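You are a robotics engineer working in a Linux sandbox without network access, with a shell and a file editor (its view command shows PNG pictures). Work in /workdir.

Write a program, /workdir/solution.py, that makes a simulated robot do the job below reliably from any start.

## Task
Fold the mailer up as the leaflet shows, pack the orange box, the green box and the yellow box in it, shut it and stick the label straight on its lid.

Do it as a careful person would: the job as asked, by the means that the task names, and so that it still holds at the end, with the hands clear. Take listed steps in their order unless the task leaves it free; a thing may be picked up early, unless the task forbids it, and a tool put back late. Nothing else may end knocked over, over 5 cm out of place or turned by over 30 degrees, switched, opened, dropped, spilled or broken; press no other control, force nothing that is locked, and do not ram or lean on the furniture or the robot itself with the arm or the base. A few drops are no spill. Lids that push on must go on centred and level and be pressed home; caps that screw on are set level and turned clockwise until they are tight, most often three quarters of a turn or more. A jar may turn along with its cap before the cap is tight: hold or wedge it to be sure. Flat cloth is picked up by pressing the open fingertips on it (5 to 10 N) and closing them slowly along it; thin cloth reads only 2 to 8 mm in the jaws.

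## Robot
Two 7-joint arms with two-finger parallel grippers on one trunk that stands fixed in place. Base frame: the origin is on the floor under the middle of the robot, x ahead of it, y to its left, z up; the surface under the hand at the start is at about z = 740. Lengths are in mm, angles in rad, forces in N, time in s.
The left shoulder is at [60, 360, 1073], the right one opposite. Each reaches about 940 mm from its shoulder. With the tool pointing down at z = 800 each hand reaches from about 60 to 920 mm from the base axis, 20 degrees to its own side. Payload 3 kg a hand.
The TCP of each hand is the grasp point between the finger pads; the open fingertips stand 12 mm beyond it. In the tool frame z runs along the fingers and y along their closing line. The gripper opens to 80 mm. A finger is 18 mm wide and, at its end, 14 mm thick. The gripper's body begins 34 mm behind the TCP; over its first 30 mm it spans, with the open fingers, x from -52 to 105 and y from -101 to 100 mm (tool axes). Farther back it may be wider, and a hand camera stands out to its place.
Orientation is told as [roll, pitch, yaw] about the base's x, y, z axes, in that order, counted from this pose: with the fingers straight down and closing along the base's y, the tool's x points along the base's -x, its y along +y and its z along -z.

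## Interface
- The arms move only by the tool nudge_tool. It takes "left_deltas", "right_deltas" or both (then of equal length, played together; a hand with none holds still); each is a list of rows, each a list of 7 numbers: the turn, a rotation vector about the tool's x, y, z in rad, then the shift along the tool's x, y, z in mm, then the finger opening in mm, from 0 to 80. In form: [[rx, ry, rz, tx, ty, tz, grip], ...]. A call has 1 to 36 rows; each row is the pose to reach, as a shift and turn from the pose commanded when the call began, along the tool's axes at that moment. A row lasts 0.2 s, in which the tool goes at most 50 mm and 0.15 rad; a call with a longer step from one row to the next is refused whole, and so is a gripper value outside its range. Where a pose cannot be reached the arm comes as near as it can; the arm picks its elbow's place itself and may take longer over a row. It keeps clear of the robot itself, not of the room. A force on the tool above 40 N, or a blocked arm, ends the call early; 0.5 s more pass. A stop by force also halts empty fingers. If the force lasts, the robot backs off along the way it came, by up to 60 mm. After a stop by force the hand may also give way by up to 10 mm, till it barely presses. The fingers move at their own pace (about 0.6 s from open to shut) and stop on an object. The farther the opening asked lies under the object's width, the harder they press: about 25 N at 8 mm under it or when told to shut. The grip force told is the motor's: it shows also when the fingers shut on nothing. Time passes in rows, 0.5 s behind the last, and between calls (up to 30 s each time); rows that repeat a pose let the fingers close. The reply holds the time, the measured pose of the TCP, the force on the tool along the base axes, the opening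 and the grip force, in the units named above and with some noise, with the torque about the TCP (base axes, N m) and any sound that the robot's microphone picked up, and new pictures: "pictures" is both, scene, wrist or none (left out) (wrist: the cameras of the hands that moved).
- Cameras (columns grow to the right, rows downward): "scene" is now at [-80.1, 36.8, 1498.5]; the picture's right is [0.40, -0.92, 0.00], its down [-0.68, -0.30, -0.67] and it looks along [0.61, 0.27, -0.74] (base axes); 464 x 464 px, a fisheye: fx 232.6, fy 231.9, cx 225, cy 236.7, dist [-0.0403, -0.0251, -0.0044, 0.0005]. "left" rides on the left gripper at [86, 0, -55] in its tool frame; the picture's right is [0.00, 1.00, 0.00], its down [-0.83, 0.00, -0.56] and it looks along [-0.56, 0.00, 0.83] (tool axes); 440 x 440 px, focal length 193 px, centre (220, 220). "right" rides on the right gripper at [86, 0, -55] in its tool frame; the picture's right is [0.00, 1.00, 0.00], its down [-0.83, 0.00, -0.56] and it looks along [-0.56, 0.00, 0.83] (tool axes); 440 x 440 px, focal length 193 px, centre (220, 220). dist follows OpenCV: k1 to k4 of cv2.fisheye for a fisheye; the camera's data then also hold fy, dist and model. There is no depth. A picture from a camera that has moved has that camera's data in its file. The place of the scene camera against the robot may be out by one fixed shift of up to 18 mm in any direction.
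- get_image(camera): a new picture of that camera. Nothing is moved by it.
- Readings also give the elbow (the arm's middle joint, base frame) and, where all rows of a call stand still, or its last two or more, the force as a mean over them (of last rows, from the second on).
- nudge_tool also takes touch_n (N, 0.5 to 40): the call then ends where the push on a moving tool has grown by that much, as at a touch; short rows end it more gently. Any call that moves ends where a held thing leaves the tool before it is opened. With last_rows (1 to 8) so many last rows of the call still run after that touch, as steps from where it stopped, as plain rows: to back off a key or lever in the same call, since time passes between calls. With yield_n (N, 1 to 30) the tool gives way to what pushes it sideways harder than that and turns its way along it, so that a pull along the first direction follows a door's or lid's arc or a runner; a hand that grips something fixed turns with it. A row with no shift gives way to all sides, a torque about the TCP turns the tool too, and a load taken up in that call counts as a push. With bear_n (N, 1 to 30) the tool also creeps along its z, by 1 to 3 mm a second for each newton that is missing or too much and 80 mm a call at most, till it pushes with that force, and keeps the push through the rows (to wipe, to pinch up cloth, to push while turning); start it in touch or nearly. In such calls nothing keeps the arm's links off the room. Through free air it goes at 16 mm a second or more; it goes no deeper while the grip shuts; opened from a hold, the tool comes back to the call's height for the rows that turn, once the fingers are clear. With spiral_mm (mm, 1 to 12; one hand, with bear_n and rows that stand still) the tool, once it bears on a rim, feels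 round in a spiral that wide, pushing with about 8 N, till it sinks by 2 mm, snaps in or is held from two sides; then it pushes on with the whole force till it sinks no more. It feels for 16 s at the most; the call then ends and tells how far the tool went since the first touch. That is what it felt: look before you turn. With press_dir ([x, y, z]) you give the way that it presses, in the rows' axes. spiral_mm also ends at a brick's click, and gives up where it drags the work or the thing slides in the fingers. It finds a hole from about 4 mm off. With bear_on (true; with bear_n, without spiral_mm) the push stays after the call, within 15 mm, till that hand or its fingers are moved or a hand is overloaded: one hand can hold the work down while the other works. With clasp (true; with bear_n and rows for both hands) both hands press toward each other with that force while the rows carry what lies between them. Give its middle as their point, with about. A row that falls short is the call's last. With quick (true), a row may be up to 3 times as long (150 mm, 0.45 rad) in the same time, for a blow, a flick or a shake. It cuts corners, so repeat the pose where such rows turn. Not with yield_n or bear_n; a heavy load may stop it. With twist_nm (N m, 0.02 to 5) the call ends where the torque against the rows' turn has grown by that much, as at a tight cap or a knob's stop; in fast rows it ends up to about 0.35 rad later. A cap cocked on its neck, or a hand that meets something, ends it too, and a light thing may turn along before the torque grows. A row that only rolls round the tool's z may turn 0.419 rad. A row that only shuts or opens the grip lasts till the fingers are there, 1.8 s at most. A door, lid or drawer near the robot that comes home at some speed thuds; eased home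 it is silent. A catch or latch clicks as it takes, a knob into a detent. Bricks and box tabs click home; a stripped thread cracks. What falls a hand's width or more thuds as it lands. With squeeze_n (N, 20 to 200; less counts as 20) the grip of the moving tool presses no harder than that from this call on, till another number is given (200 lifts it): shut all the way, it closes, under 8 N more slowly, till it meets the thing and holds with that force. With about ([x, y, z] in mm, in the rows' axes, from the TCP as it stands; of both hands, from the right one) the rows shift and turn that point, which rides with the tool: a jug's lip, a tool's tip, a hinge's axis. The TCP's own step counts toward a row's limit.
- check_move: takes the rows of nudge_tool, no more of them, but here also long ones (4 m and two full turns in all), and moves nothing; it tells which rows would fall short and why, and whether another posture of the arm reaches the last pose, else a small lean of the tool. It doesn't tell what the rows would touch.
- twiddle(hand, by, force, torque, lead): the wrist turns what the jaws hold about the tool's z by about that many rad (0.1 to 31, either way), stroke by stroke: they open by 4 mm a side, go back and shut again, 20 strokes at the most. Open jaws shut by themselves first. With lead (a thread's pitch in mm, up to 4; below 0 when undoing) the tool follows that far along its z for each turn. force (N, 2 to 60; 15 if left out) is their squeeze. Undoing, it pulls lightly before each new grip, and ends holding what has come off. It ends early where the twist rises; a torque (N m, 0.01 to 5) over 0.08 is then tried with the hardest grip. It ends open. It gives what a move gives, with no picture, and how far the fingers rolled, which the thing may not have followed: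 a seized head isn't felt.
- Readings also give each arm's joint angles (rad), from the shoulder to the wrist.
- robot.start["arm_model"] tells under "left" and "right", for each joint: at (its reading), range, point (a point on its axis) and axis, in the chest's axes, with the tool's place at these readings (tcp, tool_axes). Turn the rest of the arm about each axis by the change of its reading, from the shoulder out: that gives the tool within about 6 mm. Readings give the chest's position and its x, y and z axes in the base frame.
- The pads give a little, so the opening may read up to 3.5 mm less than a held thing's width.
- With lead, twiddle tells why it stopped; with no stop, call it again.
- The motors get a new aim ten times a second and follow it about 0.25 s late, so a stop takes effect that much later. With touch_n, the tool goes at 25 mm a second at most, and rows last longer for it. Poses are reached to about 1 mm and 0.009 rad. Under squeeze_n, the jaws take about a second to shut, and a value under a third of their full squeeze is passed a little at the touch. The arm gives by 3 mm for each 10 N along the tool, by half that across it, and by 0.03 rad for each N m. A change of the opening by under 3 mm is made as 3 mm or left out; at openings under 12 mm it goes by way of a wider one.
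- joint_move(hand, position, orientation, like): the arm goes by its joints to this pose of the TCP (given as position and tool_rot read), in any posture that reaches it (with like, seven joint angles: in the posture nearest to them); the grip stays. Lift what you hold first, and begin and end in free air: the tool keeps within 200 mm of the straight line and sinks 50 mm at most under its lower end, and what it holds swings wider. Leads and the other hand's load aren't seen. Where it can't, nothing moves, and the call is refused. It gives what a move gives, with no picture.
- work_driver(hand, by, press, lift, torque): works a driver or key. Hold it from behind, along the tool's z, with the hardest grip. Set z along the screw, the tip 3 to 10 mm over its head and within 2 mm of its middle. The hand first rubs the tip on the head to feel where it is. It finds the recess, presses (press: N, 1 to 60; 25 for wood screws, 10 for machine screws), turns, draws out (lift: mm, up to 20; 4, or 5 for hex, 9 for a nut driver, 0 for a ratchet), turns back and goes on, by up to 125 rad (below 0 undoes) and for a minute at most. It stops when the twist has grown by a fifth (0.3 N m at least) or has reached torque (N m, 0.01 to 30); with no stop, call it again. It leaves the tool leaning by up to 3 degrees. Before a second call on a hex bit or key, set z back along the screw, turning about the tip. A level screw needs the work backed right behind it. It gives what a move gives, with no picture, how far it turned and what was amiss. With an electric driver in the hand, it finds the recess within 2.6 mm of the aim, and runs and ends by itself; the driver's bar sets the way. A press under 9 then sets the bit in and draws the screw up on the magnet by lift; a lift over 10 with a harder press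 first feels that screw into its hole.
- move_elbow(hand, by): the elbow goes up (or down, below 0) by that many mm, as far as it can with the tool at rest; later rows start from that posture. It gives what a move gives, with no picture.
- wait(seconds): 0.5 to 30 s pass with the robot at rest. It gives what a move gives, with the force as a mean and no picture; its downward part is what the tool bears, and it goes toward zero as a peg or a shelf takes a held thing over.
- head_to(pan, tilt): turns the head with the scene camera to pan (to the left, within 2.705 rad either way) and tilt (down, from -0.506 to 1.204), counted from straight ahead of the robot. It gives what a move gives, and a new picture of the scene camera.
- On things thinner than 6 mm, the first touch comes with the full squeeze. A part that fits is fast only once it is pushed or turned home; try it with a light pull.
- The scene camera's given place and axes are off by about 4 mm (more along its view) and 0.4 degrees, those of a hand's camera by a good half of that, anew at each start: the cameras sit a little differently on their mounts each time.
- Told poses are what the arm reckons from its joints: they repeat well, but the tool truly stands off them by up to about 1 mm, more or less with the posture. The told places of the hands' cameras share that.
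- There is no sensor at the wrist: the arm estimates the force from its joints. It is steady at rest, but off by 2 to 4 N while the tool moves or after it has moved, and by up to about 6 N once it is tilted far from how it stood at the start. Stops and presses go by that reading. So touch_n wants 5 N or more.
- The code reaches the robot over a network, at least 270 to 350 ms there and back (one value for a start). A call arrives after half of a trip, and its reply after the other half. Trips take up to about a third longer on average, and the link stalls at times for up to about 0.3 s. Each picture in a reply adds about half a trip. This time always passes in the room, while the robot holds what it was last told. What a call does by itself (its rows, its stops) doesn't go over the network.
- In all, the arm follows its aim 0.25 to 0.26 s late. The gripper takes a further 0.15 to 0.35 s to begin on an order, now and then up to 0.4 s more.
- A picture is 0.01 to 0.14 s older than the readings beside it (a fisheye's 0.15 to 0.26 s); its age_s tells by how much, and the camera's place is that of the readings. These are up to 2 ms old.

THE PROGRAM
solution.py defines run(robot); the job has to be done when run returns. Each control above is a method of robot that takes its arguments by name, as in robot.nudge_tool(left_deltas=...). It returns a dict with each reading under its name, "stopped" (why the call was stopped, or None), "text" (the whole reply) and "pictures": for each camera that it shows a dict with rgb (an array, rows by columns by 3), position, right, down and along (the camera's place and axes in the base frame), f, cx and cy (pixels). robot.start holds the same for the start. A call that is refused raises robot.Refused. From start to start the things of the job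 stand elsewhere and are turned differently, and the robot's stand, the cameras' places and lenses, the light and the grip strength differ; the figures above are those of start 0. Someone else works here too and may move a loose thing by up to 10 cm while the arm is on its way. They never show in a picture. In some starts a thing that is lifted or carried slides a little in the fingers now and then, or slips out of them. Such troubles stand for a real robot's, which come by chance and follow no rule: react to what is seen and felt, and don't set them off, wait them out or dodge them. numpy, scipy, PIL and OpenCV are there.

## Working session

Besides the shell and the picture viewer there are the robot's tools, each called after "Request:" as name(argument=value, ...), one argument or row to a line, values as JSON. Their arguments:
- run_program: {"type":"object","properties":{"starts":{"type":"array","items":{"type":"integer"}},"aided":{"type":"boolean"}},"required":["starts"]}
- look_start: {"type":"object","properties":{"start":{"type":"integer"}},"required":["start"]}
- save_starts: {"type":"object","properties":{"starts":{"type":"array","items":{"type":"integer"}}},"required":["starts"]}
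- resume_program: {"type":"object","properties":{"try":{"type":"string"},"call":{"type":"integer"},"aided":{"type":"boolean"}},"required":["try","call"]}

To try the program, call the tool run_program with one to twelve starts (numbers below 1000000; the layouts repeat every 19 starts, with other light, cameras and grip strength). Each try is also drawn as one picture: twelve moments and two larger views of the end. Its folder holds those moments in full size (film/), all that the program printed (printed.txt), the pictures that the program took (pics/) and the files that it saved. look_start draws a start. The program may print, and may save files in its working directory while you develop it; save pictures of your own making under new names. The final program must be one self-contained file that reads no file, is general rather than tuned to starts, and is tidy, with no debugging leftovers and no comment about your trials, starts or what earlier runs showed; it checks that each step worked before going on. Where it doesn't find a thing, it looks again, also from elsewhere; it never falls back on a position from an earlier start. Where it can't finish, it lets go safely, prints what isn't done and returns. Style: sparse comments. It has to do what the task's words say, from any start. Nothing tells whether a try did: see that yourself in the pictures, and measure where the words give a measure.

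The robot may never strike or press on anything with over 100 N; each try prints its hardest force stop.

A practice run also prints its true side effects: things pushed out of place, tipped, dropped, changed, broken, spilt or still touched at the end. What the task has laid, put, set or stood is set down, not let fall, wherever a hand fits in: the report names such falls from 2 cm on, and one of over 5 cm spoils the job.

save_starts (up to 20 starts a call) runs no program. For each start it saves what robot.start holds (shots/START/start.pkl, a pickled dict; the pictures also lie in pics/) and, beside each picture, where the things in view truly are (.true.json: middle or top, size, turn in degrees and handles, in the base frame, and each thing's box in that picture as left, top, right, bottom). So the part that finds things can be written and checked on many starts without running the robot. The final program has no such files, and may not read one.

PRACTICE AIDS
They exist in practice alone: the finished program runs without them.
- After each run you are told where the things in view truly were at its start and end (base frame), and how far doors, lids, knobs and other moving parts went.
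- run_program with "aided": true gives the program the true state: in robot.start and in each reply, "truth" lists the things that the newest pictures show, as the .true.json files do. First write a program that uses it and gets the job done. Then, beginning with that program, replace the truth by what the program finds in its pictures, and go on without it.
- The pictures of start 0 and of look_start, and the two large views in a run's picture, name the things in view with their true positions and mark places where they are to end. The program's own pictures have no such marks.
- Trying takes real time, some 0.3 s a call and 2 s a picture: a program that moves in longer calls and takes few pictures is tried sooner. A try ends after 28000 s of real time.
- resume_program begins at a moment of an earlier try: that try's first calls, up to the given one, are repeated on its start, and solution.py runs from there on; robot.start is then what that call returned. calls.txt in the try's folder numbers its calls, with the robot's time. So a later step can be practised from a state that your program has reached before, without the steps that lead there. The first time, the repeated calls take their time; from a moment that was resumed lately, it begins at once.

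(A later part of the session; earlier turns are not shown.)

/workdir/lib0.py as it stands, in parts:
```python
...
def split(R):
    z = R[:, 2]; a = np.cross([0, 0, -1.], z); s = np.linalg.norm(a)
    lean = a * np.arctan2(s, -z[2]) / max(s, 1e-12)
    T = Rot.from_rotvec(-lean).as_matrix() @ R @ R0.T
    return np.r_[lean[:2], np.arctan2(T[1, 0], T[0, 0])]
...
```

Request:
run_program(
  starts=[76,77,78,79,80,81,82,83,84,85,86,87],
)

```text
start 76: the program ran to its end; ended at 1123 s after 325 calls; force stops 2, the hardest at 45 N; side effects: none; picture: runs/117_start76/film.png
truly, at the start (base frame, mm): mailer middle [523.0, 65.0, 741.0], turned -95.0 degrees; orange box middle [584.0, -273.0, 756.0], turned -84.0 degrees; mailer inside top [527.0, 64.0, 743.0], turned -95.0 degrees; green box middle [668.0, -269.0, 756.0], turned -91.0 degrees; yellow box middle [752.0, -264.0, 756.0], turned -85.0 degrees; label middle [661.0, 444.0, 815.0], turned -91.0 degrees; mailer right inner wall middle [506.0, -149.0, 741.0], turned to 0.0 degrees (shut 90.0, open 0.0); mailer left back ear middle [629.0, 179.0, 741.0], turned to 0.0 degrees (shut 90.0, open 0.0); mailer right wall top middle [509.0, -110.0, 741.0], turned to 0.0 degrees (shut 90.0, open 0.0); mailer left lid wing middle [726.0, 163.0, 741.0], turned to 0.0 degrees (shut 90.0, open 0.0); mailer right outer wall middle [512.0, -70.0, 741.0], turned to 0.0 degrees (shut 90.0, open 0.0); mailer left outer wall middle [534.0, 199.0, 741.0], turned to 0.0 degrees (shut 90.0, open 0.0); mailer back wall middle [621.0, 57.0, 741.0], turned to -0.0 degrees (shut 90.0, open 0.0); mailer right front ear middle [417.0, -50.0, 741.0], turned to -0.0 degrees (shut 90.0, open 0.0); mailer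 left wall top middle [537.0, 239.0, 741.0], turned to 0.0 degrees (shut 90.0, open 0.0); mailer lid middle [717.0, 49.0, 741.0], turned to -0.0 degrees (shut 90.0, open 0.0)
truly, at the end (base frame, mm): label middle [486.0, 64.0, 814.0], turned -86.0 degrees; service kit board middle [669.0, -268.0, 744.0], turned -87.0 degrees; label feeder middle [687.0, 444.0, 777.0], turned -91.0 degrees; mailer left wall top middle [480.0, 160.0, 815.0], turned to 89.6 degrees (shut 90.0, open 0.0); mailer right wall top middle [493.0, -30.0, 815.0], turned to 78.6 degrees (shut 90.0, open 0.0); mailer left outer wall middle [480.0, 163.0, 778.0], turned to 89.6 degrees (shut 90.0, open 0.0); mailer right outer wall middle [493.0, -33.0, 778.0], turned to 89.7 degrees (shut 90.0, open 0.0); mailer left lid wing middle [482.0, 152.0, 785.0], turned to 90.6 degrees (shut 90.0, open 0.0); mailer left inner wall middle [480.0, 156.0, 779.0], turned to 89.8 degrees (shut 90.0, open 0.0); mailer right inner wall middle [492.0, -26.0, 780.0], turned to 100.7 degrees (shut 90.0, open 0.0); mailer lid middle [487.0, 65.0, 812.0], turned to 91.5 degrees (shut 90.0, open 0.0); mailer back wall middle [547.0, 69.0, 778.0], turned to 90.7 degrees (shut 90.0, open 0.0); mailer front wall middle [424.0, 61.0, 778.0], turned to 89.4 degrees (shut 90.0, open 0.0)
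truly, parts that move: mailer right inner wall turns from 90 (shut) to 0 (open) degrees: 0 at the start, 0 to 130.8 on the way, 100.7 at the end; mailer left back ear turns from 90 (shut) to 0 (open) degrees: 0 at the start, -19.1 to 150.1 on the way, 89.5 at the end; mailer right wall top turns from 90 (shut) to 0 (open) degrees: 0 at the start, -0.9 to 79.8 on the way, 78.6 at the end; mailer left lid wing turns from 90 (shut) to 0 (open) degrees: 0 at the start, 0 to 156.1 on the way, 90.6 at the end; mailer right outer wall turns from 90 (shut) to 0 (open) degrees: 0 at the start, -2.3 to 90.4 on the way, 89.7 at the end; mailer left outer wall turns from 90 (shut) to 0 (open) degrees: 0 at the start, -0.6 to 90.4 on the way, 89.6 at the end; mailer back wall turns from 90 (shut) to 0 (open) degrees: -0 at the start, -0 to 144.4 on the way, 90.7 at the end; mailer right front ear turns from 90 (shut) to 0 (open) degrees: -0 at the start, -49.5 to 149.3 on the way, 89.6 at the end
The mailer is folded, packed, shut and labelled.

start 77: the program ran to its end; ended at 1048 s after 304 calls; force stops 0; side effects: none; picture: runs/117_start77/film.png
truly, at the start (base frame, mm): mailer middle [483.0, 99.0, 741.0], turned -61.0 degrees; orange box middle [537.0, -299.0, 756.0], turned -84.0 degrees; mailer inside top [486.0, 101.0, 743.0], turned -61.0 degrees; green box middle [621.0, -295.0, 756.0], turned -91.0 degrees; yellow box middle [705.0, -290.0, 756.0], turned -85.0 degrees; label middle [591.0, 443.0, 815.0], turned -96.0 degrees; service kit board middle [622.0, -295.0, 744.0], turned -87.0 degrees; mailer right inner wall middle [588.0, -87.0, 741.0], turned to 0.0 degrees (shut 90.0, open 0.0); mailer right wall top middle [568.0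, -53.0, 741.0], turned to 0.0 degrees (shut 90.0, open 0.0); mailer right front ear middle [458.0, -55.0, 741.0], turned to -0.0 degrees (shut 90.0, open 0.0); mailer right outer wall middle [549.0, -18.0, 741.0], turned to 0.0 degrees (shut 90.0, open 0.0); mailer back wall middle [568.0, 147.0, 741.0], turned to -0.0 degrees (shut 90.0, open 0.0); mailer lid middle [652.0, 195.0, 741.0], turned to -0.0 degrees (shut 90.0, open 0.0); mailer left back ear middle [507.0, 254.0, 741.0], turned to 0.0 degrees (shut 90.0, open 0.0); mailer left lid wing middle [597.0, 294.0, 741.0], turned to 0.0 degrees (shut 90.0, open 0.0); mailer right back ear middle [627.0, 40.0, 741.0], turned to 0.0 degrees (shut 90.0, open 0.0)
truly, at the end (base frame, mm): label middle [471.0, 50.0, 814.0], turned -87.0 degrees; label feeder middle [617.0, 440.0, 777.0], turned -96.0 degrees; service kit board middle [622.0, -295.0, 744.0], turned -87.0 degrees; mailer left wall top middle [467.0, 147.0, 814.0], turned to 91.7 degrees (shut 90.0, open 0.0); mailer right wall top middle [479.0, -43.0, 815.0], turned to 84.3 degrees (shut 90.0, open 0.0); mailer left outer wall middle [467.0, 151.0, 778.0], turned to 89.6 degrees (shut 90.0, open 0.0); mailer left lid wing middle [469.0, 139.0, 785.0], turned to 90.5 degrees (shut 90.0, open 0.0); mailer left inner wall middle [467.0, 143.0, 778.0], turned to 87.7 degrees (shut 90.0, open 0.0); mailer right outer wall middle [479.0, -46.0, 778.0], turned to 89.7 degrees (shut 90.0, open 0.0); mailer right inner wall middle [478.0, -39.0, 779.0], turned to 95.1 degrees (shut 90.0, open 0.0); mailer lid middle [473.0, 52.0, 812.0], turned to 91.5 degrees (shut 90.0, open 0.0); mailer back wall middle [534.0, 56.0, 778.0], turned to 90.7 degrees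 (shut 90.0, open 0.0); mailer front wall middle [411.0, 48.0, 778.0], turned to 89.4 degrees (shut 90.0, open 0.0)
truly, parts that move: mailer right inner wall turns from 90 (shut) to 0 (open) degrees: 0 at the start, 0 to 131.8 on the way, 95.1 at the end; mailer right wall top turns from 90 (shut) to 0 (open) degrees: 0 at the start, -1.1 to 85.6 on the way, 84.3 at the end; mailer right front ear turns from 90 (shut) to 0 (open) degrees: -0 at the start, -51.7 to 145.6 on the way, 89.6 at the end; mailer right outer wall turns from 90 (shut) to 0 (open) degrees: 0 at the start, -1.1 to 90.5 on the way, 89.7 at the end; mailer back wall turns from 90 (shut) to 0 (open) degrees: -0 at the start, -0 to 144.2 on the way, 90.7 at the end; mailer lid turns from 90 (shut) to 0 (open) degrees: -0 at the start, -2.6 to 91.5 on the way, 91.5 at the end; mailer left back ear turns from 90 (shut) to 0 (open) degrees: 0 at the start, -18.6 to 149.7 on the way, 89.6 at the end; mailer left lid wing turns from 90 (shut) to 0 (open) degrees: 0 at the start, -1.4 to 155.9 on the way, 90.5 at the end
The mailer is folded, packed, shut and labelled.

start 78: the program ran to its end; ended at 1049 s after 310 calls; force stops 0; side effects: none; picture: runs/117_start78/film.png
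truly, at the start (base frame, mm): mailer middle [455.0, -37.0, 741.0], turned -91.0 degrees; orange box middle [673.0, -384.0, 756.0], turned 88.0 degrees; mailer inside top [459.0, -37.0, 743.0], turned -91.0 degrees; green box middle [590.0, -376.0, 756.0], turned 81.0 degrees; yellow box middle [506.0, -368.0, 756.0], turned 87.0 degrees; label middle [618.0, 248.0, 815.0], turned -61.0 degrees; label feeder middle [641.0, 260.0, 777.0], turned -61.0 degrees; mailer left back ear middle [554.0, 84.0, 741.0], turned to 0.0 degrees (shut 90.0, open 0.0); mailer left lid wing middle [651.0, 74.0, 741.0], turned to 0.0 degrees (shut 90.0, open 0.0); mailer left wall top middle [458.0, 138.0, 741.0], turned to 0.0 degrees (shut 90.0, open 0.0); mailer left inner wall middle [458.0, 177.0, 741.0], turned to 0.0 degrees (shut 90.0, open 0.0); mailer left outer wall middle [457.0, 98.0, 741.0], turned to 0.0 degrees (shut 90.0, open 0.0); mailer back wall middle [553.0, -39.0, 741.0], turned to -0.0 degrees (shut 90.0, open 0.0); mailer lid middle [650.0, -40.0, 741.0], turned to -0.0 degrees (shut 90.0, open 0.0); service kit board middle [589.0, -376.0, 744.0], turned 85.0 degrees; mailer left front ear middle [360.0, 87.0, 741.0], turned to -0.0 degrees (shut 90.0, open 0.0)
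truly, at the end (base frame, mm): label middle [486.0, -51.0, 814.0], turned -88.0 degrees; service kit board middle [589.0, -377.0, 744.0], turned 85.0 degrees; label feeder middle [641.0, 260.0, 777.0], turned -61.0 degrees; mailer right wall top middle [489.0, -147.0, 815.0], turned to 79.9 degrees (shut 90.0, open 0.0); mailer left wall top middle [483.0, 44.0, 815.0], turned to 86.6 degrees (shut 90.0, open 0.0); mailer right outer wall middle [489.0, -150.0, 778.0], turned to 89.7 degrees (shut 90.0, open 0.0); mailer left outer wall middle [482.0, 47.0, 778.0], turned to 89.6 degrees (shut 90.0, open 0.0); mailer right inner wall middle [489.0, -143.0, 780.0], turned to 99.5 degrees (shut 90.0, open 0.0); mailer lid middle [486.0, -51.0, 812.0], turned to 91.5 degrees (shut 90.0, open 0.0); mailer back wall middle [547.0, -50.0, 778.0], turned to 90.7 degrees (shut 90.0, open 0.0); mailer front wall middle [424.0, -53.0, 778.0], turned to 89.4 degrees (shut 90.0, open 0.0)
truly, parts that move: mailer left back ear turns from 90 (shut) to 0 (open) degrees: 0 at the start, -20 to 144.9 on the way, 89.6 at the end; mailer left lid wing turns from 90 (shut) to 0 (open) degrees: 0 at the start, -0.4 to 157.2 on the way, 91.6 at the end; mailer left wall top turns from 90 (shut) to 0 (open) degrees: 0 at the start, -0.9 to 89.1 on the way, 86.6 at the end; mailer left inner wall turns from 90 (shut) to 0 (open) degrees: 0 at the start, 0 to 132.5 on the way, 92.8 at the end; mailer left outer wall turns from 90 (shut) to 0 (open) degrees: 0 at the start, -0.4 to 90.5 on the way, 89.6 at the end; mailer back wall turns from 90 (shut) to 0 (open) degrees: -0 at the start, -0 to 144.8 on the way, 90.7 at the end; mailer lid turns from 90 (shut) to 0 (open) degrees: -0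 at the start, -2.4 to 91.5 on the way, 91.5 at the end; mailer left front ear turns from 90 (shut) to 0 (open) degrees: -0 at the start, -37 to 149 on the way, 89.6 at the end
The mailer is folded, packed, shut and labelled.

start 79: the program ran to its end; ended at 1027 s after 302 calls; force stops 0; side effects: none; picture: runs/117_start79/film.png
truly, at the start (base frame, mm): mailer middle [415.0, 44.0, 741.0], turned -103.0 degrees; orange box middle [535.0, -328.0, 756.0], turned 80.0 degrees; mailer inside top [419.0, 43.0, 743.0], turned -103.0 degrees; green box middle [453.0, -309.0, 756.0], turned 73.0 degrees; yellow box middle [371.0, -290.0, 756.0], turned 79.0 degrees; label middle [548.0, 419.0, 815.0], turned -97.0 degrees; mailer left back ear middle [537.0, 141.0, 741.0], turned to 0.0 degrees (shut 90.0, open 0.0); mailer left outer wall middle [446.0, 175.0, 741.0], turned to 0.0 degrees (shut 90.0, open 0.0); mailer left wall top middle [455.0, 214.0, 741.0], turned to 0.0 degrees (shut 90.0, open 0.0); mailer left lid wing middle [631.0, 111.0, 741.0], turned to 0.0 degrees (shut 90.0, open 0.0); mailer left inner wall middle [464.0, 252.0, 741.0], turned to 0.0 degrees (shut 90.0, open 0.0); mailer back wall middle [511.0, 22.0, 741.0], turned to -0.0 degrees (shut 90.0, open 0.0); mailer lid middle [605.0, 0.0, 741.0], turned to -0.0 degrees (shut 90.0, open 0.0); mailer left front ear middle [349.0, 185.0, 741.0], turned to -0.0 degrees (shut 90.0, open 0.0); service kit board middle [452.0, -309.0, 744.0], turned 77.0 degrees; mailer front wall middle [320.0, 66.0, 741.0], turned to 0.0 degrees (shut 90.0, open 0.0)
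truly, at the end (base frame, mm): label middle [468.0, 52.0, 814.0], turned -87.0 degrees; mailer left wall top middle [462.0, 148.0, 815.0], turned to 78.6 degrees (shut 90.0, open 0.0); mailer left lid wing middle [464.0, 141.0, 785.0], turned to 89.2 degrees (shut 90.0, open 0.0); mailer left outer wall middle [462.0, 152.0, 778.0], turned to 89.7 degrees (shut 90.0, open 0.0); mailer left inner wall middle [462.0, 145.0, 780.0], turned to 100.7 degrees (shut 90.0, open 0.0); mailer lid middle [468.0, 53.0, 812.0], turned to 91.5 degrees (shut 90.0, open 0.0); service kit board middle [452.0, -309.0, 744.0], turned 77.0 degrees; label feeder middle [574.0, 416.0, 777.0], turned -97.0 degrees; mailer back wall middle [528.0, 56.0, 778.0], turned to 90.7 degrees (shut 90.0, open 0.0); mailer front wall middle [405.0, 50.0, 778.0], turned to 89.4 degrees (shut 90.0, open 0.0); mailer right wall top middle [472.0, -42.0, 815.0], turned to 88.6 degrees (shut 90.0, open 0.0); mailer right outer wall middle [472.0, -45.0, 778.0], turned to 89.6 degrees (shut 90.0, open 0.0); mailer right inner wall middle [472.0, -38.0, 779.0], turned to 90.9 degrees (shut 90.0, open 0.0)
truly, parts that move: mailer left back ear turns from 90 (shut) to 0 (open) degrees: 0 at the start, -18.7 to 146.2 on the way, 89.6 at the end; mailer left outer wall turns from 90 (shut) to 0 (open) degrees: 0 at the start, -0.9 to 90.4 on the way, 89.7 at the end; mailer left wall top turns from 90 (shut) to 0 (open) degrees: 0 at the start, -1 to 81.4 on the way, 78.6 at the end; mailer left lid wing turns from 90 (shut) to 0 (open) degrees: 0 at the start, -1 to 156.9 on the way, 89.2 at the end; mailer left inner wall turns from 90 (shut) to 0 (open) degrees: 0 at the start, 0 to 135 on the way, 100.7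 at the end; mailer back wall turns from 90 (shut) to 0 (open) degrees: -0 at the start, -0 to 144.3 on the way, 90.7 at the end; mailer lid turns from 90 (shut) to 0 (open) degrees: -0 at the start, -3 to 91.5 on the way, 91.5 at the end; mailer left front ear turns from 90 (shut) to 0 (open) degrees: -0 at the start, -53.1 to 147 on the way, 89.6 at the end
The mailer is folded, packed, shut and labelled.

start 80: the program ran to its end; ended at 1083 s after 311 calls; force stops 1, the hardest at 40 N; side effects: none; picture: runs/117_start80/film.png
truly, at the start (base frame, mm): mailer middle [518.0, 72.0, 741.0], turned -101.0 degrees; orange box middle [513.0, -297.0, 756.0], turned -102.0 degrees; mailer inside top [522.0, 71.0, 743.0], turned -101.0 degrees; green box middle [594.0, -318.0, 756.0], turned -109.0 degrees; yellow box middle [676.0, -340.0, 756.0], turned -103.0 degrees; label middle [610.0, 390.0, 815.0], turned -115.0 degrees; mailer left outer wall middle [545.0, 204.0, 741.0], turned to 0.0 degrees (shut 90.0, open 0.0); mailer left front ear middle [448.0, 211.0, 741.0], turned to -0.0 degrees (shut 90.0, open 0.0); mailer left wall top middle [553.0, 243.0, 741.0], turned to 0.0 degrees (shut 90.0, open 0.0); mailer front wall middle [422.0, 91.0, 741.0], turned to 0.0 degrees (shut 90.0, open 0.0); mailer left inner wall middle [561.0, 282.0, 741.0], turned to 0.0 degrees (shut 90.0, open 0.0); mailer left back ear middle [637.0, 173.0, 741.0], turned to 0.0 degrees (shut 90.0, open 0.0); mailer back wall middle [614.0, 52.0, 741.0], turned to -0.0 degrees (shut 90.0, open 0.0); service kit board middle [595.0, -319.0, 744.0], turned -105.0 degrees; label feeder middle [634.0, 379.0, 777.0], turned -115.0 degrees; mailer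 left lid wing middle [731.0, 145.0, 741.0], turned to 0.0 degrees (shut 90.0, open 0.0)
truly, at the end (base frame, mm): label middle [484.0, 82.0, 814.0], turned -88.0 degrees; mailer left wall top middle [478.0, 176.0, 815.0], turned to 80.5 degrees (shut 90.0, open 0.0); mailer left lid wing middle [480.0, 168.0, 785.0], turned to 90.1 degrees (shut 90.0, open 0.0); mailer left outer wall middle [478.0, 180.0, 778.0], turned to 89.7 degrees (shut 90.0, open 0.0); mailer left inner wall middle [478.0, 172.0, 780.0], turned to 98.9 degrees (shut 90.0, open 0.0); label feeder middle [634.0, 379.0, 777.0], turned -115.0 degrees; mailer lid middle [483.0, 81.0, 812.0], turned to 91.5 degrees (shut 90.0, open 0.0); service kit board middle [595.0, -319.0, 744.0], turned -105.0 degrees; mailer back wall middle [543.0, 84.0, 778.0], turned to 90.7 degrees (shut 90.0, open 0.0); mailer front wall middle [420.0, 79.0, 778.0], turned to 89.4 degrees (shut 90.0, open 0.0); mailer right wall top middle [486.0, -14.0, 814.0], turned to 93.1 degrees (shut 90.0, open 0.0); mailer right outer wall middle [486.0, -17.0, 778.0], turned to 89.6 degrees (shut 90.0, open 0.0); mailer right inner wall middle [486.0, -10.0, 778.0], turned to 86.3 degrees (shut 90.0, open 0.0)
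truly, parts that move: mailer left outer wall turns from 90 (shut) to 0 (open) degrees: 0 at the start, -1.1 to 90.4 on the way, 89.7 at the end; mailer left front ear turns from 90 (shut) to 0 (open) degrees: -0 at the start, -46.8 to 148.7 on the way, 89.6 at the end; mailer left wall top turns from 90 (shut) to 0 (open) degrees: 0 at the start, -0.9 to 85.2 on the way, 80.5 at the end; mailer front wall turns from 90 (shut) to 0 (open) degrees: 0 at the start, 0 to 151.7 on the way, 89.4 at the end; mailer left inner wall turns from 90 (shut) to 0 (open) degrees: 0 at the start, 0 to 133.6 on the way, 98.9 at the end; mailer left back ear turns from 90 (shut) to 0 (open) degrees: 0 at the start, -16.9 to 146.3 on the way, 89.6 at the end; mailer back wall turns from 90 (shut) to 0 (open) degrees: -0 at the start, -0 to 143.6 on the way, 90.7 at the end; mailer left lid wing turns from 90 (shut) to 0 (open) degrees: 0 at the start, 0 to 154.8 on the way, 90.1 at the end
The mailer is folded, packed, shut and labelled.

start 81: the program ran to its end; ended at 1055 s after 307 calls; force stops 4, the hardest at 40 N; side effects: none; picture: runs/117_start81/film.png
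truly, at the start (base frame, mm): mailer middle [454.0, 56.0, 741.0], turned -129.0 degrees; orange box middle [655.0, -366.0, 756.0], turned 61.0 degrees; mailer inside top [458.0, 54.0, 743.0], turned -129.0 degrees; green box middle [584.0, -322.0, 756.0], turned 54.0 degrees; yellow box middle [512.0, -278.0, 756.0], turned 60.0 degrees; label middle [552.0, 417.0, 815.0], turned -109.0 degrees; mailer left wall top middle [565.0, 192.0, 741.0], turned to 0.0 degrees (shut 90.0, open 0.0); mailer left outer wall middle [540.0, 161.0, 741.0], turned to 0.0 degrees (shut 90.0, open 0.0); mailer left inner wall middle [589.0, 222.0, 741.0], turned to 0.0 degrees (shut 90.0, open 0.0); mailer left back ear middle [607.0, 90.0, 741.0], turned to 0.0 degrees (shut 90.0, open 0.0); mailer left front ear middle [457.0, 212.0, 741.0], turned to -0.0 degrees (shut 90.0, open 0.0); mailer back wall middle [531.0, -6.0, 741.0], turned to -0.0 degrees (shut 90.0, open 0.0); mailer left lid wing middle [678.0, 22.0, 741.0], turned to 0.0 degrees (shut 90.0, open 0.0); label feeder middle [577.0, 409.0, 777.0], turned -109.0 degrees; mailer front wall middle [379.0, 118.0, 741.0], turned to 0.0 degrees (shut 90.0, open 0.0); service kit board middle [583.0, -322.0, 744.0], turned 58.0 degrees
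truly, at the end (base frame, mm): label middle [413.0, 38.0, 814.0], turned -89.0 degrees; label feeder middle [577.0, 409.0, 777.0], turned -109.0 degrees; service kit board middle [583.0, -322.0, 744.0], turned 58.0 degrees; mailer left wall top middle [414.0, 135.0, 814.0], turned to 92.3 degrees (shut 90.0, open 0.0); mailer right wall top middle [419.0, -55.0, 815.0], turned to 83.5 degrees (shut 90.0, open 0.0); mailer left outer wall middle [414.0, 138.0, 778.0], turned to 89.6 degrees (shut 90.0, open 0.0); mailer right outer wall middle [419.0, -59.0, 778.0], turned to 89.7 degrees (shut 90.0, open 0.0); mailer left lid wing middle [416.0, 127.0, 785.0], turned to 90.1 degrees (shut 90.0, open 0.0); mailer left inner wall middle [414.0, 131.0, 778.0], turned to 87.2 degrees (shut 90.0, open 0.0); mailer right inner wall middle [419.0, -52.0, 779.0], turned to 95.9 degrees (shut 90.0, open 0.0); mailer lid middle [417.0, 40.0, 812.0], turned to 91.5 degrees (shut 90.0, open 0.0); mailer back wall middle [477.0, 41.0, 778.0], turned to 90.7 degrees (shut 90.0, open 0.0); mailer front wall middle [354.0, 38.0, 778.0], turned to 89.4 degrees (shut 90.0, open 0.0)
truly, parts that move: mailer left wall top turns from 90 (shut) to 0 (open) degrees: 0 at the start, -0.9 to 94.9 on the way, 92.3 at the end; mailer left outer wall turns from 90 (shut) to 0 (open) degrees: 0 at the start, -0.5 to 90.4 on the way, 89.6 at the end; mailer left inner wall turns from 90 (shut) to 0 (open) degrees: 0 at the start, 0 to 132.8 on the way, 87.2 at the end; mailer left back ear turns from 90 (shut) to 0 (open) degrees: 0 at the start, -19.3 to 149.1 on the way, 89.8 at the end; mailer left front ear turns from 90 (shut) to 0 (open) degrees: -0 at the start, -52.4 to 149.6 on the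 way, 89.6 at the end; mailer back wall turns from 90 (shut) to 0 (open) degrees: -0 at the start, -0 to 144.5 on the way, 90.7 at the end; mailer left lid wing turns from 90 (shut) to 0 (open) degrees: 0 at the start, -0.2 to 154.7 on the way, 90.1 at the end; mailer front wall turns from 90 (shut) to 0 (open) degrees: 0 at the start, 0 to 153.3 on the way, 89.4 at the end
The mailer is folded, packed, shut and labelled.

start 82: the program ran to its end; ended at 1089 s after 313 calls; force stops 0; side effects: none; picture: runs/117_start82/film.png
truly, at the start (base frame, mm): mailer middle [523.0, 58.0, 741.0], turned -118.0 degrees; orange box middle [450.0, -262.0, 756.0], turned -98.0 degrees; mailer inside top [527.0, 56.0, 743.0], turned -118.0 degrees; green box middle [533.0, -278.0, 756.0], turned -105.0 degrees; yellow box middle [616.0, -293.0, 756.0], turned -99.0 degrees; label middle [588.0, 479.0, 815.0], turned -79.0 degrees; service kit board middle [534.0, -278.0, 744.0], turned -101.0 degrees; mailer left inner wall middle [622.0, 248.0, 741.0], turned to 0.0 degrees (shut 90.0, open 0.0); mailer left wall top middle [604.0, 213.0, 741.0], turned to 0.0 degrees (shut 90.0, open 0.0); mailer left outer wall middle [586.0, 178.0, 741.0], turned to 0.0 degrees (shut 90.0, open 0.0); mailer left back ear middle [666.0, 122.0, 741.0], turned to 0.0 degrees (shut 90.0, open 0.0); mailer right back ear middle [552.0, -95.0, 741.0], turned to 0.0 degrees (shut 90.0, open 0.0); mailer right lid wing middle [643.0, -133.0, 741.0], turned to 0.0 degrees (shut 90.0, open 0.0); mailer right inner wall middle [424.0, -131.0, 741.0], turned to 0.0 degrees (shut 90.0, open 0.0); mailer left front ear middle [494.0, 212.0, 741.0], turned to -0.0 degrees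 (shut 90.0, open 0.0); mailer right wall top middle [442.0, -97.0, 741.0], turned to 0.0 degrees (shut 90.0, open 0.0)
truly, at the end (base frame, mm): label middle [480.0, 1.0, 814.0], turned -86.0 degrees; mailer left wall top middle [473.0, 97.0, 815.0], turned to 80.1 degrees (shut 90.0, open 0.0); mailer left lid wing middle [475.0, 88.0, 785.0], turned to 91.1 degrees (shut 90.0, open 0.0); mailer left outer wall middle [472.0, 100.0, 778.0], turned to 89.7 degrees (shut 90.0, open 0.0); mailer left inner wall middle [473.0, 93.0, 780.0], turned to 99.3 degrees (shut 90.0, open 0.0); mailer lid middle [481.0, 2.0, 812.0], turned to 91.5 degrees (shut 90.0, open 0.0); service kit board middle [534.0, -278.0, 744.0], turned -101.0 degrees; mailer back wall middle [541.0, 7.0, 778.0], turned to 90.7 degrees (shut 90.0, open 0.0); mailer front wall middle [419.0, -3.0, 778.0], turned to 89.4 degrees (shut 90.0, open 0.0); mailer right wall top middle [488.0, -93.0, 815.0], turned to 89.5 degrees (shut 90.0, open 0.0); mailer right outer wall middle [488.0, -96.0, 778.0], turned to 89.6 degrees (shut 90.0, open 0.0); mailer right inner wall middle [488.0, -89.0, 779.0], turned to 90.0 degrees (shut 90.0, open 0.0); label feeder middle [613.0, 484.0, 777.0], turned -79.0 degrees
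truly, parts that move: mailer left inner wall turns from 90 (shut) to 0 (open) degrees: 0 at the start, 0 to 132.7 on the way, 99.3 at the end; mailer left wall top turns from 90 (shut) to 0 (open) degrees: 0 at the start, -1.3 to 85.5 on the way, 80.1 at the end; mailer left outer wall turns from 90 (shut) to 0 (open) degrees: 0 at the start, -0.7 to 90.4 on the way, 89.7 at the end; mailer left back ear turns from 90 (shut) to 0 (open) degrees: 0 at the start, -19.1 to 150.7 on the way, 90 at the end; mailer right back ear turns from 90 (shut) to 0 (open) degrees: 0 at the start, -18.9 to 145.5 on the way, 89.5 at the end; mailer right lid wing turns from 90 (shut) to 0 (open) degrees: 0 at the start, -3.6 to 157.5 on the way, 89.2 at the end; mailer right inner wall turns from 90 (shut) to 0 (open) degrees: 0 at the start, 0 to 133.2 on the way, 90 at the end; mailer left front ear turns from 90 (shut) to 0 (open) degrees: -0 at the start, -50 to 146.6 on the way, 89.6 at the end
The mailer is folded, packed, shut and labelled.

start 83: the program ran to its end; ended at 1228 s after 366 calls; force stops 0; side effects: none; picture: runs/117_start83/film.png
truly, at the start (base frame, mm): mailer middle [571.0, -93.0, 741.0], turned -115.0 degrees; orange box middle [587.0, -420.0, 756.0], turned -79.0 degrees; mailer inside top [574.0, -95.0, 743.0], turned -115.0 degrees; green box middle [670.0, -408.0, 756.0], turned -86.0 degrees; yellow box middle [753.0, -395.0, 756.0], turned -80.0 degrees; label middle [662.0, 282.0, 815.0], turned -86.0 degrees; mailer left outer wall middle [629.0, 28.0, 741.0], turned to 0.0 degrees (shut 90.0, open 0.0); mailer left wall top middle [646.0, 64.0, 741.0], turned to 0.0 degrees (shut 90.0, open 0.0); mailer left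 front ear middle [536.0, 59.0, 741.0], turned to -0.0 degrees (shut 90.0, open 0.0); mailer left inner wall middle [663.0, 100.0, 741.0], turned to 0.0 degrees (shut 90.0, open 0.0); mailer left back ear middle [711.0, -24.0, 741.0], turned to 0.0 degrees (shut 90.0, open 0.0); mailer front wall middle [482.0, -51.0, 741.0], turned to 0.0 degrees (shut 90.0, open 0.0); mailer back wall middle [659.0, -136.0, 741.0], turned to -0.0 degrees (shut 90.0, open 0.0); mailer left lid wing middle [795.0, -74.0, 741.0], turned to 0.0 degrees (shut 90.0, open 0.0); label feeder middle [688.0, 284.0, 777.0], turned -86.0 degrees; mailer right inner wall middle [479.0, -287.0, 741.0], turned to 0.0 degrees (shut 90.0, open 0.0)
truly, at the end (base frame, mm): label middle [481.0, 6.0, 814.0], turned -86.0 degrees; service kit board middle [671.0, -408.0, 744.0], turned -82.0 degrees; label feeder middle [688.0, 284.0, 777.0], turned -86.0 degrees; mailer left wall top middle [475.0, 103.0, 815.0], turned to 77.4 degrees (shut 90.0, open 0.0); mailer right wall top middle [487.0, -86.0, 815.0], turned to 79.2 degrees (shut 90.0, open 0.0); mailer left outer wall middle [474.0, 107.0, 778.0], turned to 89.7 degrees (shut 90.0, open 0.0); mailer right outer wall middle [487.0, -90.0, 778.0], turned to 89.7 degrees (shut 90.0, open 0.0); mailer left inner wall middle [475.0, 100.0, 780.0], turned to 101.9 degrees (shut 90.0, open 0.0); mailer right inner wall middle [487.0, -83.0, 780.0], turned to 100.1 degrees (shut 90.0, open 0.0); mailer lid middle [482.0, 9.0, 812.0], turned to 91.5 degrees (shut 90.0, open 0.0); mailer back wall middle [542.0, 13.0, 778.0], turned to 90.7 degrees (shut 90.0, open 0.0); mailer front wall middle [419.0, 4.0, 778.0], turned to 89.4 degrees (shut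 90.0, open 0.0)
truly, parts that move: mailer left outer wall turns from 90 (shut) to 0 (open) degrees: 0 at the start, -0.3 to 90.4 on the way, 89.7 at the end; mailer left wall top turns from 90 (shut) to 0 (open) degrees: 0 at the start, -0.9 to 80.7 on the way, 77.4 at the end; mailer left front ear turns from 90 (shut) to 0 (open) degrees: -0 at the start, -41.7 to 150.9 on the way, 89.6 at the end; mailer left inner wall turns from 90 (shut) to 0 (open) degrees: 0 at the start, 0 to 133.2 on the way, 101.9 at the end; mailer left back ear turns from 90 (shut) to 0 (open) degrees: 0 at the start, -18.1 to 146.5 on the way, 89.6 at the end; mailer front wall turns from 90 (shut) to 0 (open) degrees: 0 at the start, 0 to 151.8 on the way, 89.4 at the end; mailer back wall turns from 90 (shut) to 0 (open) degrees: -0 at the start, -0 to 144.1 on the way, 90.7 at the end; mailer left lid wing turns from 90 (shut) to 0 (open) degrees: 0 at the start, -0.5 to 155.2 on the way, 90.2 at the end
The mailer is folded, packed, shut and labelled.

start 84: the program ran to its end; ended at 1029 s after 299 calls; force stops 0; side effects: none; picture: runs/117_start84/film.png
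truly, at the start (base frame, mm): mailer middle [518.0, -83.0, 741.0], turned -77.0 degrees; orange box middle [575.0, -469.0, 756.0], turned -56.0 degrees; mailer inside top [521.0, -82.0, 743.0], turned -77.0 degrees; green box middle [647.0, -426.0, 756.0], turned -63.0 degrees; yellow box middle [720.0, -383.0, 756.0], turned -57.0 degrees; label middle [647.0, 320.0, 815.0], turned -73.0 degrees; mailer left wall top middle [480.0, 88.0, 741.0], turned to 0.0 degrees (shut 90.0, open 0.0); mailer left outer wall middle [488.0, 49.0, 741.0], turned to 0.0 degrees (shut 90.0, open 0.0); mailer left inner wall middle [471.0, 126.0, 741.0], turned to 0.0 degrees (shut 90.0, open 0.0); mailer left front ear middle [397.0, 16.0, 741.0], turned to -0.0 degrees (shut 90.0, open 0.0); mailer left back ear middle [585.0, 58.0, 741.0], turned to 0.0 degrees (shut 90.0, open 0.0); service kit board middle [648.0, -426.0, 744.0], turned -59.0 degrees; mailer front wall middle [422.0, -104.0, 741.0], turned to 0.0 degrees (shut 90.0, open 0.0); mailer back wall middle [613.0, -62.0, 741.0], turned to -0.0 degrees (shut 90.0, open 0.0); mailer right inner wall middle [564.0, -292.0, 741.0], turned to 0.0 degrees (shut 90.0, open 0.0); mailer left lid wing middle [683.0, 71.0, 741.0], turned to 0.0 degrees (shut 90.0, open 0.0)
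truly, at the end (base frame, mm): label middle [487.0, -64.0, 814.0], turned -90.0 degrees; label feeder middle [672.0, 328.0, 777.0], turned -73.0 degrees; service kit board middle [648.0, -426.0, 744.0], turned -59.0 degrees; mailer left wall top middle [489.0, 31.0, 815.0], turned to 76.2 degrees (shut 90.0, open 0.0); mailer right wall top middle [491.0, -159.0, 814.0], turned to 93.8 degrees (shut 90.0, open 0.0); mailer right outer wall middle [491.0, -162.0, 778.0], turned to 89.6 degrees (shut 90.0, open 0.0); mailer left outer wall middle [489.0, 35.0, 778.0], turned to 89.8 degrees (shut 90.0, open 0.0); mailer left inner wall middle [489.0, 28.0, 780.0], turned to 103.0 degrees (shut 90.0, open 0.0); mailer right inner wall middle [491.0, -155.0, 778.0], turned to 85.7 degrees (shut 90.0, open 0.0); mailer lid middle [491.0, -64.0, 812.0], turned to 91.5 degrees (shut 90.0, open 0.0); mailer back wall middle [551.0, -63.0, 778.0], turned to 90.7 degrees (shut 90.0, open 0.0); mailer front wall middle [428.0, -64.0, 778.0], turned to 89.4 degrees (shut 90.0, open 0.0)
truly, parts that move: mailer left wall top turns from 90 (shut) to 0 (open) degrees: 0 at the start, -1 to 81.5 on the way, 76.2 at the end; mailer left outer wall turns from 90 (shut) to 0 (open) degrees: 0 at the start, 0 to 90.4 on the way, 89.8 at the end; mailer left inner wall turns from 90 (shut) to 0 (open) degrees: 0 at the start, 0 to 133.8 on the way, 103 at the end; mailer left front ear turns from 90 (shut) to 0 (open) degrees: -0 at the start, -31.9 to 150.6 on the way, 89.6 at the end; mailer left back ear turns from 90 (shut) to 0 (open) degrees: 0 at the start, -20.1 to 146.7 on the way, 89.6 at the end; mailer front wall turns from 90 (shut) to 0 (open) degrees: 0 at the start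, 0 to 149.4 on the way, 89.4 at the end; mailer back wall turns from 90 (shut) to 0 (open) degrees: -0 at the start, -0.2 to 144.8 on the way, 90.7 at the end; mailer right inner wall turns from 90 (shut) to 0 (open) degrees: 0 at the start, -0.4 to 135.3 on the way, 85.7 at the end
The mailer is folded, packed, shut and labelled.

start 85: the program ran to its end; ended at 1090 s after 318 calls; force stops 0; side effects: none; picture: runs/117_start85/film.png
truly, at the start (base frame, mm): mailer middle [379.0, -63.0, 741.0], turned -89.0 degrees; orange box middle [602.0, -343.0, 756.0], turned 115.0 degrees; mailer inside top [383.0, -63.0, 743.0], turned -89.0 degrees; green box middle [524.0, -374.0, 756.0], turned 108.0 degrees; yellow box middle [446.0, -405.0, 756.0], turned 114.0 degrees; label middle [501.0, 381.0, 815.0], turned -83.0 degrees; mailer right inner wall middle [383.0, -277.0, 741.0], turned to 0.0 degrees (shut 90.0, open 0.0); service kit board middle [523.0, -375.0, 744.0], turned 112.0 degrees; mailer left lid wing middle [571.0, 56.0, 741.0], turned to 0.0 degrees (shut 90.0, open 0.0); mailer right wall top middle [383.0, -238.0, 741.0], turned to 0.0 degrees (shut 90.0, open 0.0); mailer tuck flap middle [666.0, -57.0, 741.0], turned to -0.0 degrees (shut 90.0, open 0.0); mailer right outer wall middle [382.0, -198.0, 741.0], turned to 0.0 degrees (shut 90.0, open 0.0); mailer lid middle [574.0, -59.0, 741.0], turned to -0.0 degrees (shut 90.0, open 0.0); mailer leaflet middle [899.0, 95.0, 873.0], turned -99.0 degrees; mailer right back ear middle [478.0, -183.0, 741.0], turned to 0.0 degrees (shut 90.0, open 0.0); mailer left back ear middle [473.0, 62.0, 741.0], turned to 0.0 degrees (shut 90.0, open 0.0)
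truly, at the end (base frame, mm): label middle [421.0, -31.0, 814.0], turned -84.0 degrees; mailer left wall top middle [411.0, 63.0, 815.0], turned to 77.6 degrees (shut 90.0, open 0.0); mailer left lid wing middle [414.0, 56.0, 785.0], turned to 89.7 degrees (shut 90.0, open 0.0); mailer left outer wall middle [411.0, 67.0, 778.0], turned to 89.7 degrees (shut 90.0, open 0.0); mailer left inner wall middle [412.0, 60.0, 780.0], turned to 101.7 degrees (shut 90.0, open 0.0); mailer lid middle [421.0, -31.0, 812.0], turned to 91.5 degrees (shut 90.0, open 0.0); service kit board middle [523.0, -375.0, 744.0], turned 112.0 degrees; mailer back wall middle [481.0, -25.0, 778.0], turned to 90.7 degrees (shut 90.0, open 0.0); mailer front wall middle [359.0, -37.0, 778.0], turned to 89.4 degrees (shut 90.0, open 0.0); label feeder middle [527.0, 384.0, 777.0], turned -83.0 degrees; mailer right wall top middle [430.0, -126.0, 815.0], turned to 79.0 degrees (shut 90.0, open 0.0); mailer right outer wall middle [430.0, -129.0, 778.0], turned to 89.7 degrees (shut 90.0, open 0.0); mailer right inner wall middle [430.0, -122.0, 780.0], turned to 100.3 degrees (shut 90.0, open 0.0)
truly, parts that move: mailer right inner wall turns from 90 (shut) to 0 (open) degrees: 0 at the start, 0 to 134.3 on the way, 100.3 at the end; mailer left lid wing turns from 90 (shut) to 0 (open) degrees: 0 at the start, -0.4 to 154.4 on the way, 89.7 at the end; mailer right wall top turns from 90 (shut) to 0 (open) degrees: 0 at the start, -1 to 80.1 on the way, 79 at the end; mailer tuck flap turns from 90 (shut) to 0 (open) degrees: -0 at the start, -1.2 to 113.1 on the way, 88.5 at the end; mailer right outer wall turns from 90 (shut) to 0 (open) degrees: 0 at the start, -3.1 to 90.4 on the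 way, 89.7 at the end; mailer lid turns from 90 (shut) to 0 (open) degrees: -0 at the start, -3.4 to 91.5 on the way, 91.5 at the end; mailer right back ear turns from 90 (shut) to 0 (open) degrees: 0 at the start, -18 to 152 on the way, 89.6 at the end; mailer left back ear turns from 90 (shut) to 0 (open) degrees: 0 at the start, -18 to 146.8 on the way, 89.6 at the end
The mailer is folded, packed, shut and labelled.

start 86: the program ran to its end; ended at 996 s after 288 calls; force stops 0; side effects: none; picture: runs/117_start86/film.png
truly, at the start (base frame, mm): mailer middle [550.0, 70.0, 741.0], turned -55.0 degrees; orange box middle [550.0, -244.0, 756.0], turned -86.0 degrees; mailer inside top [553.0, 73.0, 743.0], turned -55.0 degrees; green box middle [634.0, -243.0, 756.0], turned -93.0 degrees; yellow box middle [718.0, -242.0, 756.0], turned -87.0 degrees; label middle [663.0, 475.0, 815.0], turned -93.0 degrees; mailer left lid wing middle [642.0, 276.0, 741.0], turned to 0.0 degrees (shut 90.0, open 0.0); mailer left back ear middle [557.0, 226.0, 741.0], turned to 0.0 degrees (shut 90.0, open 0.0); mailer lid middle [708.0, 183.0, 741.0], turned to -0.0 degrees (shut 90.0, open 0.0); mailer back wall middle [629.0, 127.0, 741.0], turned to -0.0 degrees (shut 90.0, open 0.0); mailer left outer wall middle [471.0, 180.0, 741.0], turned to 0.0 degrees (shut 90.0, open 0.0); mailer tuck flap middle [783.0, 237.0, 741.0], turned to -0.0 degrees (shut 90.0, open 0.0); mailer left wall top middle [448.0, 213.0, 741.0], turned to 0.0 degrees (shut 90.0, open 0.0); label feeder middle [689.0, 474.0, 777.0], turned -93.0 degrees; mailer left inner wall middle [425.0, 245.0, 741.0], turned to 0.0 degrees (shut 90.0, open 0.0); service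 kit board middle [635.0, -243.0, 744.0], turned -89.0 degrees
truly, at the end (base frame, mm): label middle [482.0, 109.0, 814.0], turned -84.0 degrees; mailer right wall top middle [490.0, 15.0, 815.0], turned to 81.0 degrees (shut 90.0, open 0.0); mailer right lid wing middle [491.0, 24.0, 785.0], turned to 90.5 degrees (shut 90.0, open 0.0); mailer right outer wall middle [490.0, 12.0, 778.0], turned to 89.7 degrees (shut 90.0, open 0.0); mailer right inner wall middle [490.0, 19.0, 780.0], turned to 98.3 degrees (shut 90.0, open 0.0); mailer lid middle [480.0, 110.0, 812.0], turned to 91.5 degrees (shut 90.0, open 0.0); mailer front wall middle [418.0, 103.0, 778.0], turned to 89.4 degrees (shut 90.0, open 0.0); mailer back wall middle [540.0, 116.0, 778.0], turned to 90.7 degrees (shut 90.0, open 0.0); service kit board middle [635.0, -243.0, 744.0], turned -89.0 degrees; label feeder middle [689.0, 474.0, 777.0], turned -93.0 degrees; mailer left wall top middle [470.0, 204.0, 815.0], turned to 78.3 degrees (shut 90.0, open 0.0); mailer left outer wall middle [469.0, 208.0, 778.0], turned to 89.7 degrees (shut 90.0, open 0.0); mailer left lid wing middle [472.0, 197.0, 785.0], turned to 89.2 degrees (shut 90.0, open 0.0); mailer left inner wall middle [470.0, 201.0, 780.0], turned to 101.1 degrees (shut 90.0, open 0.0)
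truly, parts that move: mailer left lid wing turns from 90 (shut) to 0 (open) degrees: 0 at the start, 0 to 156.2 on the way, 89.2 at the end; mailer left back ear turns from 90 (shut) to 0 (open) degrees: 0 at the start, -19.7 to 146.6 on the way, 89.6 at the end; mailer lid turns from 90 (shut) to 0 (open) degrees: -0 at the start, -2.7 to 91.5 on the way, 91.5 at the end; mailer back wall turns from 90 (shut) to 0 (open) degrees: -0 at the start, -0 to 144.5 on the way, 90.7 at the end; mailer left outer wall turns from 90 (shut) to 0 (open) degrees: 0 at the start, -0.6 to 90.4 on the way, 89.7 at the end; mailer tuck flap turns from 90 (shut) to 0 (open) degrees: -0 at the start, -1.1 to 122.9 on the way, 89.5 at the end; mailer left wall top turns from 90 (shut) to 0 (open) degrees: 0 at the start, -1.6 to 83 on the way, 78.3 at the end; mailer left inner wall turns from 90 (shut) to 0 (open) degrees: 0 at the start, 0 to 134.1 on the way, 101.1 at the end
The mailer is folded, packed, shut and labelled.

start 87: the program ran to its end; ended at 1072 s after 312 calls; force stops 1, the hardest at 40 N; side effects: none; picture: runs/117_start87/film.png
truly, at the start (base frame, mm): mailer middle [569.0, -42.0, 741.0], turned -61.0 degrees; orange box middle [620.0, -495.0, 756.0], turned 28.0 degrees; mailer inside top [572.0, -40.0, 743.0], turned -61.0 degrees; green box middle [584.0, -419.0, 756.0], turned 21.0 degrees; yellow box middle [548.0, -343.0, 756.0], turned 27.0 degrees; label middle [651.0, 325.0, 815.0], turned -71.0 degrees; mailer left back ear middle [593.0, 112.0, 741.0], turned to 0.0 degrees (shut 90.0, open 0.0); mailer left lid wing middle [682.0, 153.0, 741.0], turned to 0.0 degrees (shut 90.0, open 0.0); mailer left outer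 wall middle [502.0, 75.0, 741.0], turned to 0.0 degrees (shut 90.0, open 0.0); mailer left wall top middle [483.0, 110.0, 741.0], turned to 0.0 degrees (shut 90.0, open 0.0); mailer back wall middle [654.0, 6.0, 741.0], turned to -0.0 degrees (shut 90.0, open 0.0); mailer left inner wall middle [464.0, 144.0, 741.0], turned to 0.0 degrees (shut 90.0, open 0.0); mailer lid middle [738.0, 53.0, 741.0], turned to 0.0 degrees (shut 90.0, open 0.0); label feeder middle [676.0, 333.0, 777.0], turned -71.0 degrees; mailer left front ear middle [424.0, 17.0, 741.0], turned to -0.0 degrees (shut 90.0, open 0.0); mailer tuck flap middle [819.0, 99.0, 741.0], turned to -0.0 degrees (shut 90.0, open 0.0)
truly, at the end (base frame, mm): label middle [482.0, -1.0, 814.0], turned -87.0 degrees; service kit board middle [572.0, -421.0, 744.0], turned 30.0 degrees; label feeder middle [676.0, 333.0, 777.0], turned -71.0 degrees; mailer left wall top middle [480.0, 94.0, 814.0], turned to 92.7 degrees (shut 90.0, open 0.0); mailer right wall top middle [489.0, -96.0, 815.0], turned to 80.8 degrees (shut 90.0, open 0.0); mailer left outer wall middle [480.0, 98.0, 778.0], turned to 89.6 degrees (shut 90.0, open 0.0); mailer left lid wing middle [483.0, 86.0, 785.0], turned to 90.6 degrees (shut 90.0, open 0.0); mailer right outer wall middle [489.0, -99.0, 778.0], turned to 89.7 degrees (shut 90.0, open 0.0); mailer right inner wall middle [489.0, -92.0, 780.0], turned to 98.5 degrees (shut 90.0, open 0.0); mailer lid middle [486.0, -1.0, 812.0], turned to 91.5 degrees (shut 90.0, open 0.0); mailer back wall middle [546.0, 2.0, 778.0], turned to 90.7 degrees (shut 90.0, open 0.0); mailer front wall middle [423.0, -4.0, 778.0], turned to 89.4 degrees (shut 90.0, open 0.0)
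truly, parts that move: mailer left back ear turns from 90 (shut) to 0 (open) degrees: 0 at the start, -17.8 to 147.6 on the way, 89.6 at the end; mailer left lid wing turns from 90 (shut) to 0 (open) degrees: 0 at the start, -1.5 to 155.9 on the way, 90.6 at the end; mailer left outer wall turns from 90 (shut) to 0 (open) degrees: 0 at the start, -0.6 to 90.4 on the way, 89.6 at the end; mailer left wall top turns from 90 (shut) to 0 (open) degrees: 0 at the start, -1.1 to 94.6 on the way, 92.7 at the end; mailer back wall turns from 90 (shut) to 0 (open) degrees: -0 at the start, -0 to 143.9 on the way, 90.7 at the end; mailer left inner wall turns from 90 (shut) to 0 (open) degrees: 0 at the start, 0 to 134.1 on the way, 86.7 at the end; mailer lid turns from 90 (shut) to 0 (open) degrees: 0 at the start, -2.9 to 91.5 on the way, 91.5 at the end; mailer left front ear turns from 90 (shut) to 0 (open) degrees: -0 at the start, -44.1 to 151.5 on the way, 89.6 at the end
The mailer is folded, packed, shut and labelled.
```

```bash
cd /workdir && ls runs/117_start76/ runs/117_start76/film | head -40 && ls runs/117_start76/pics | grep png | tail -50 | tr '\n' ' '
```

```text
runs/117_start76/:
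calls.txt
film
film.png
pics
printed.txt
solution.py

runs/117_start76/film:
00_0s.png
01_24s.png
02_83s.png
03_128s.png
04_237s.png
05_324s.png
06_490s.png
07_631s.png
08_741s.png
09_847s.png
10_1027s.png
11_1123s.png
178_left.png 178_right.png 178_scene.png 202_left.png 202_right.png 202_scene.png 214_left.png 214_right.png 214_scene.png 249_left.png 249_right.png 249_scene.png 251_right.png 252_right.png 253_right.png 256_right.png 260_left.png 260_right.png 260_scene.png 262_right.png 263_right.png 264_right.png 267_right.png 271_left.png 271_right.png 271_scene.png 275_right.png 276_right.png 277_right.png 280_right.png 284_left.png 284_right.png 284_scene.png 295_left.png 295_right.png 295_scene.png 305_left.png 305_right.png 305_scene.png 315_left.png 315_right.png 315_scene.png 328_left.png 328_right.png 328_scene.png 330_left.png 331_left.png 356_left.png 356_right.png 356_scene.png 
```

```bash
cd /workdir && cat > endm.py <<'E'
"""endm.py RUN : per try, the packed mailer (last overview before shutting) and the end, from the left hand camera"""
import sys,glob,cv2,numpy as np
tiles=[]
for d in sorted(glob.glob(f'runs/{sys.argv[1]}_*')):
    sc=sorted(glob.glob(d+'/pics/*_scene.png'),key=lambda f:int(f.split('/')[-1].split('_')[0]))
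    def score(f):
        im=cv2.imread(f.replace('scene','right')); 
        return im
    # last right-only picture marks the last pack
    allp=sorted({int(f.split('/')[-1].split('_')[0]) for f in glob.glob(d+'/pics/*.png')})
    ro=[n for n in allp if not glob.glob(d+'/pics/%03d_scene.png'%n) and glob.glob(d+'/pics/%03d_right.png'%n) and not glob.glob(d+'/pics/%03d_left.png'%n)]
    pk=[f for f in sc if int(f.split('/')[-1].split('_')[0])>ro[-1]][0]
    a=cv2.imread(pk)[200:340,150:300]; b=cv2.imread(sc[-1])[200:340,150:300]
    t=cv2.resize(np.hstack([a,b]),None,fx=1.45,fy=1.45,interpolation=cv2.INTER_CUBIC)
    cv2.putText(t,d.split('start')[1],(3,16),0,0.6,(0,0,255),2); tiles.append(t)
while len(tiles)%3: tiles.append(tiles[0]*0)
cv2.imwrite('v/endm.png',np.vstack([np.hstack(tiles[i:i+3]) for i in range(0,len(tiles),3)]))
E
python3 endm.py 117
```

```text
(no output)
```

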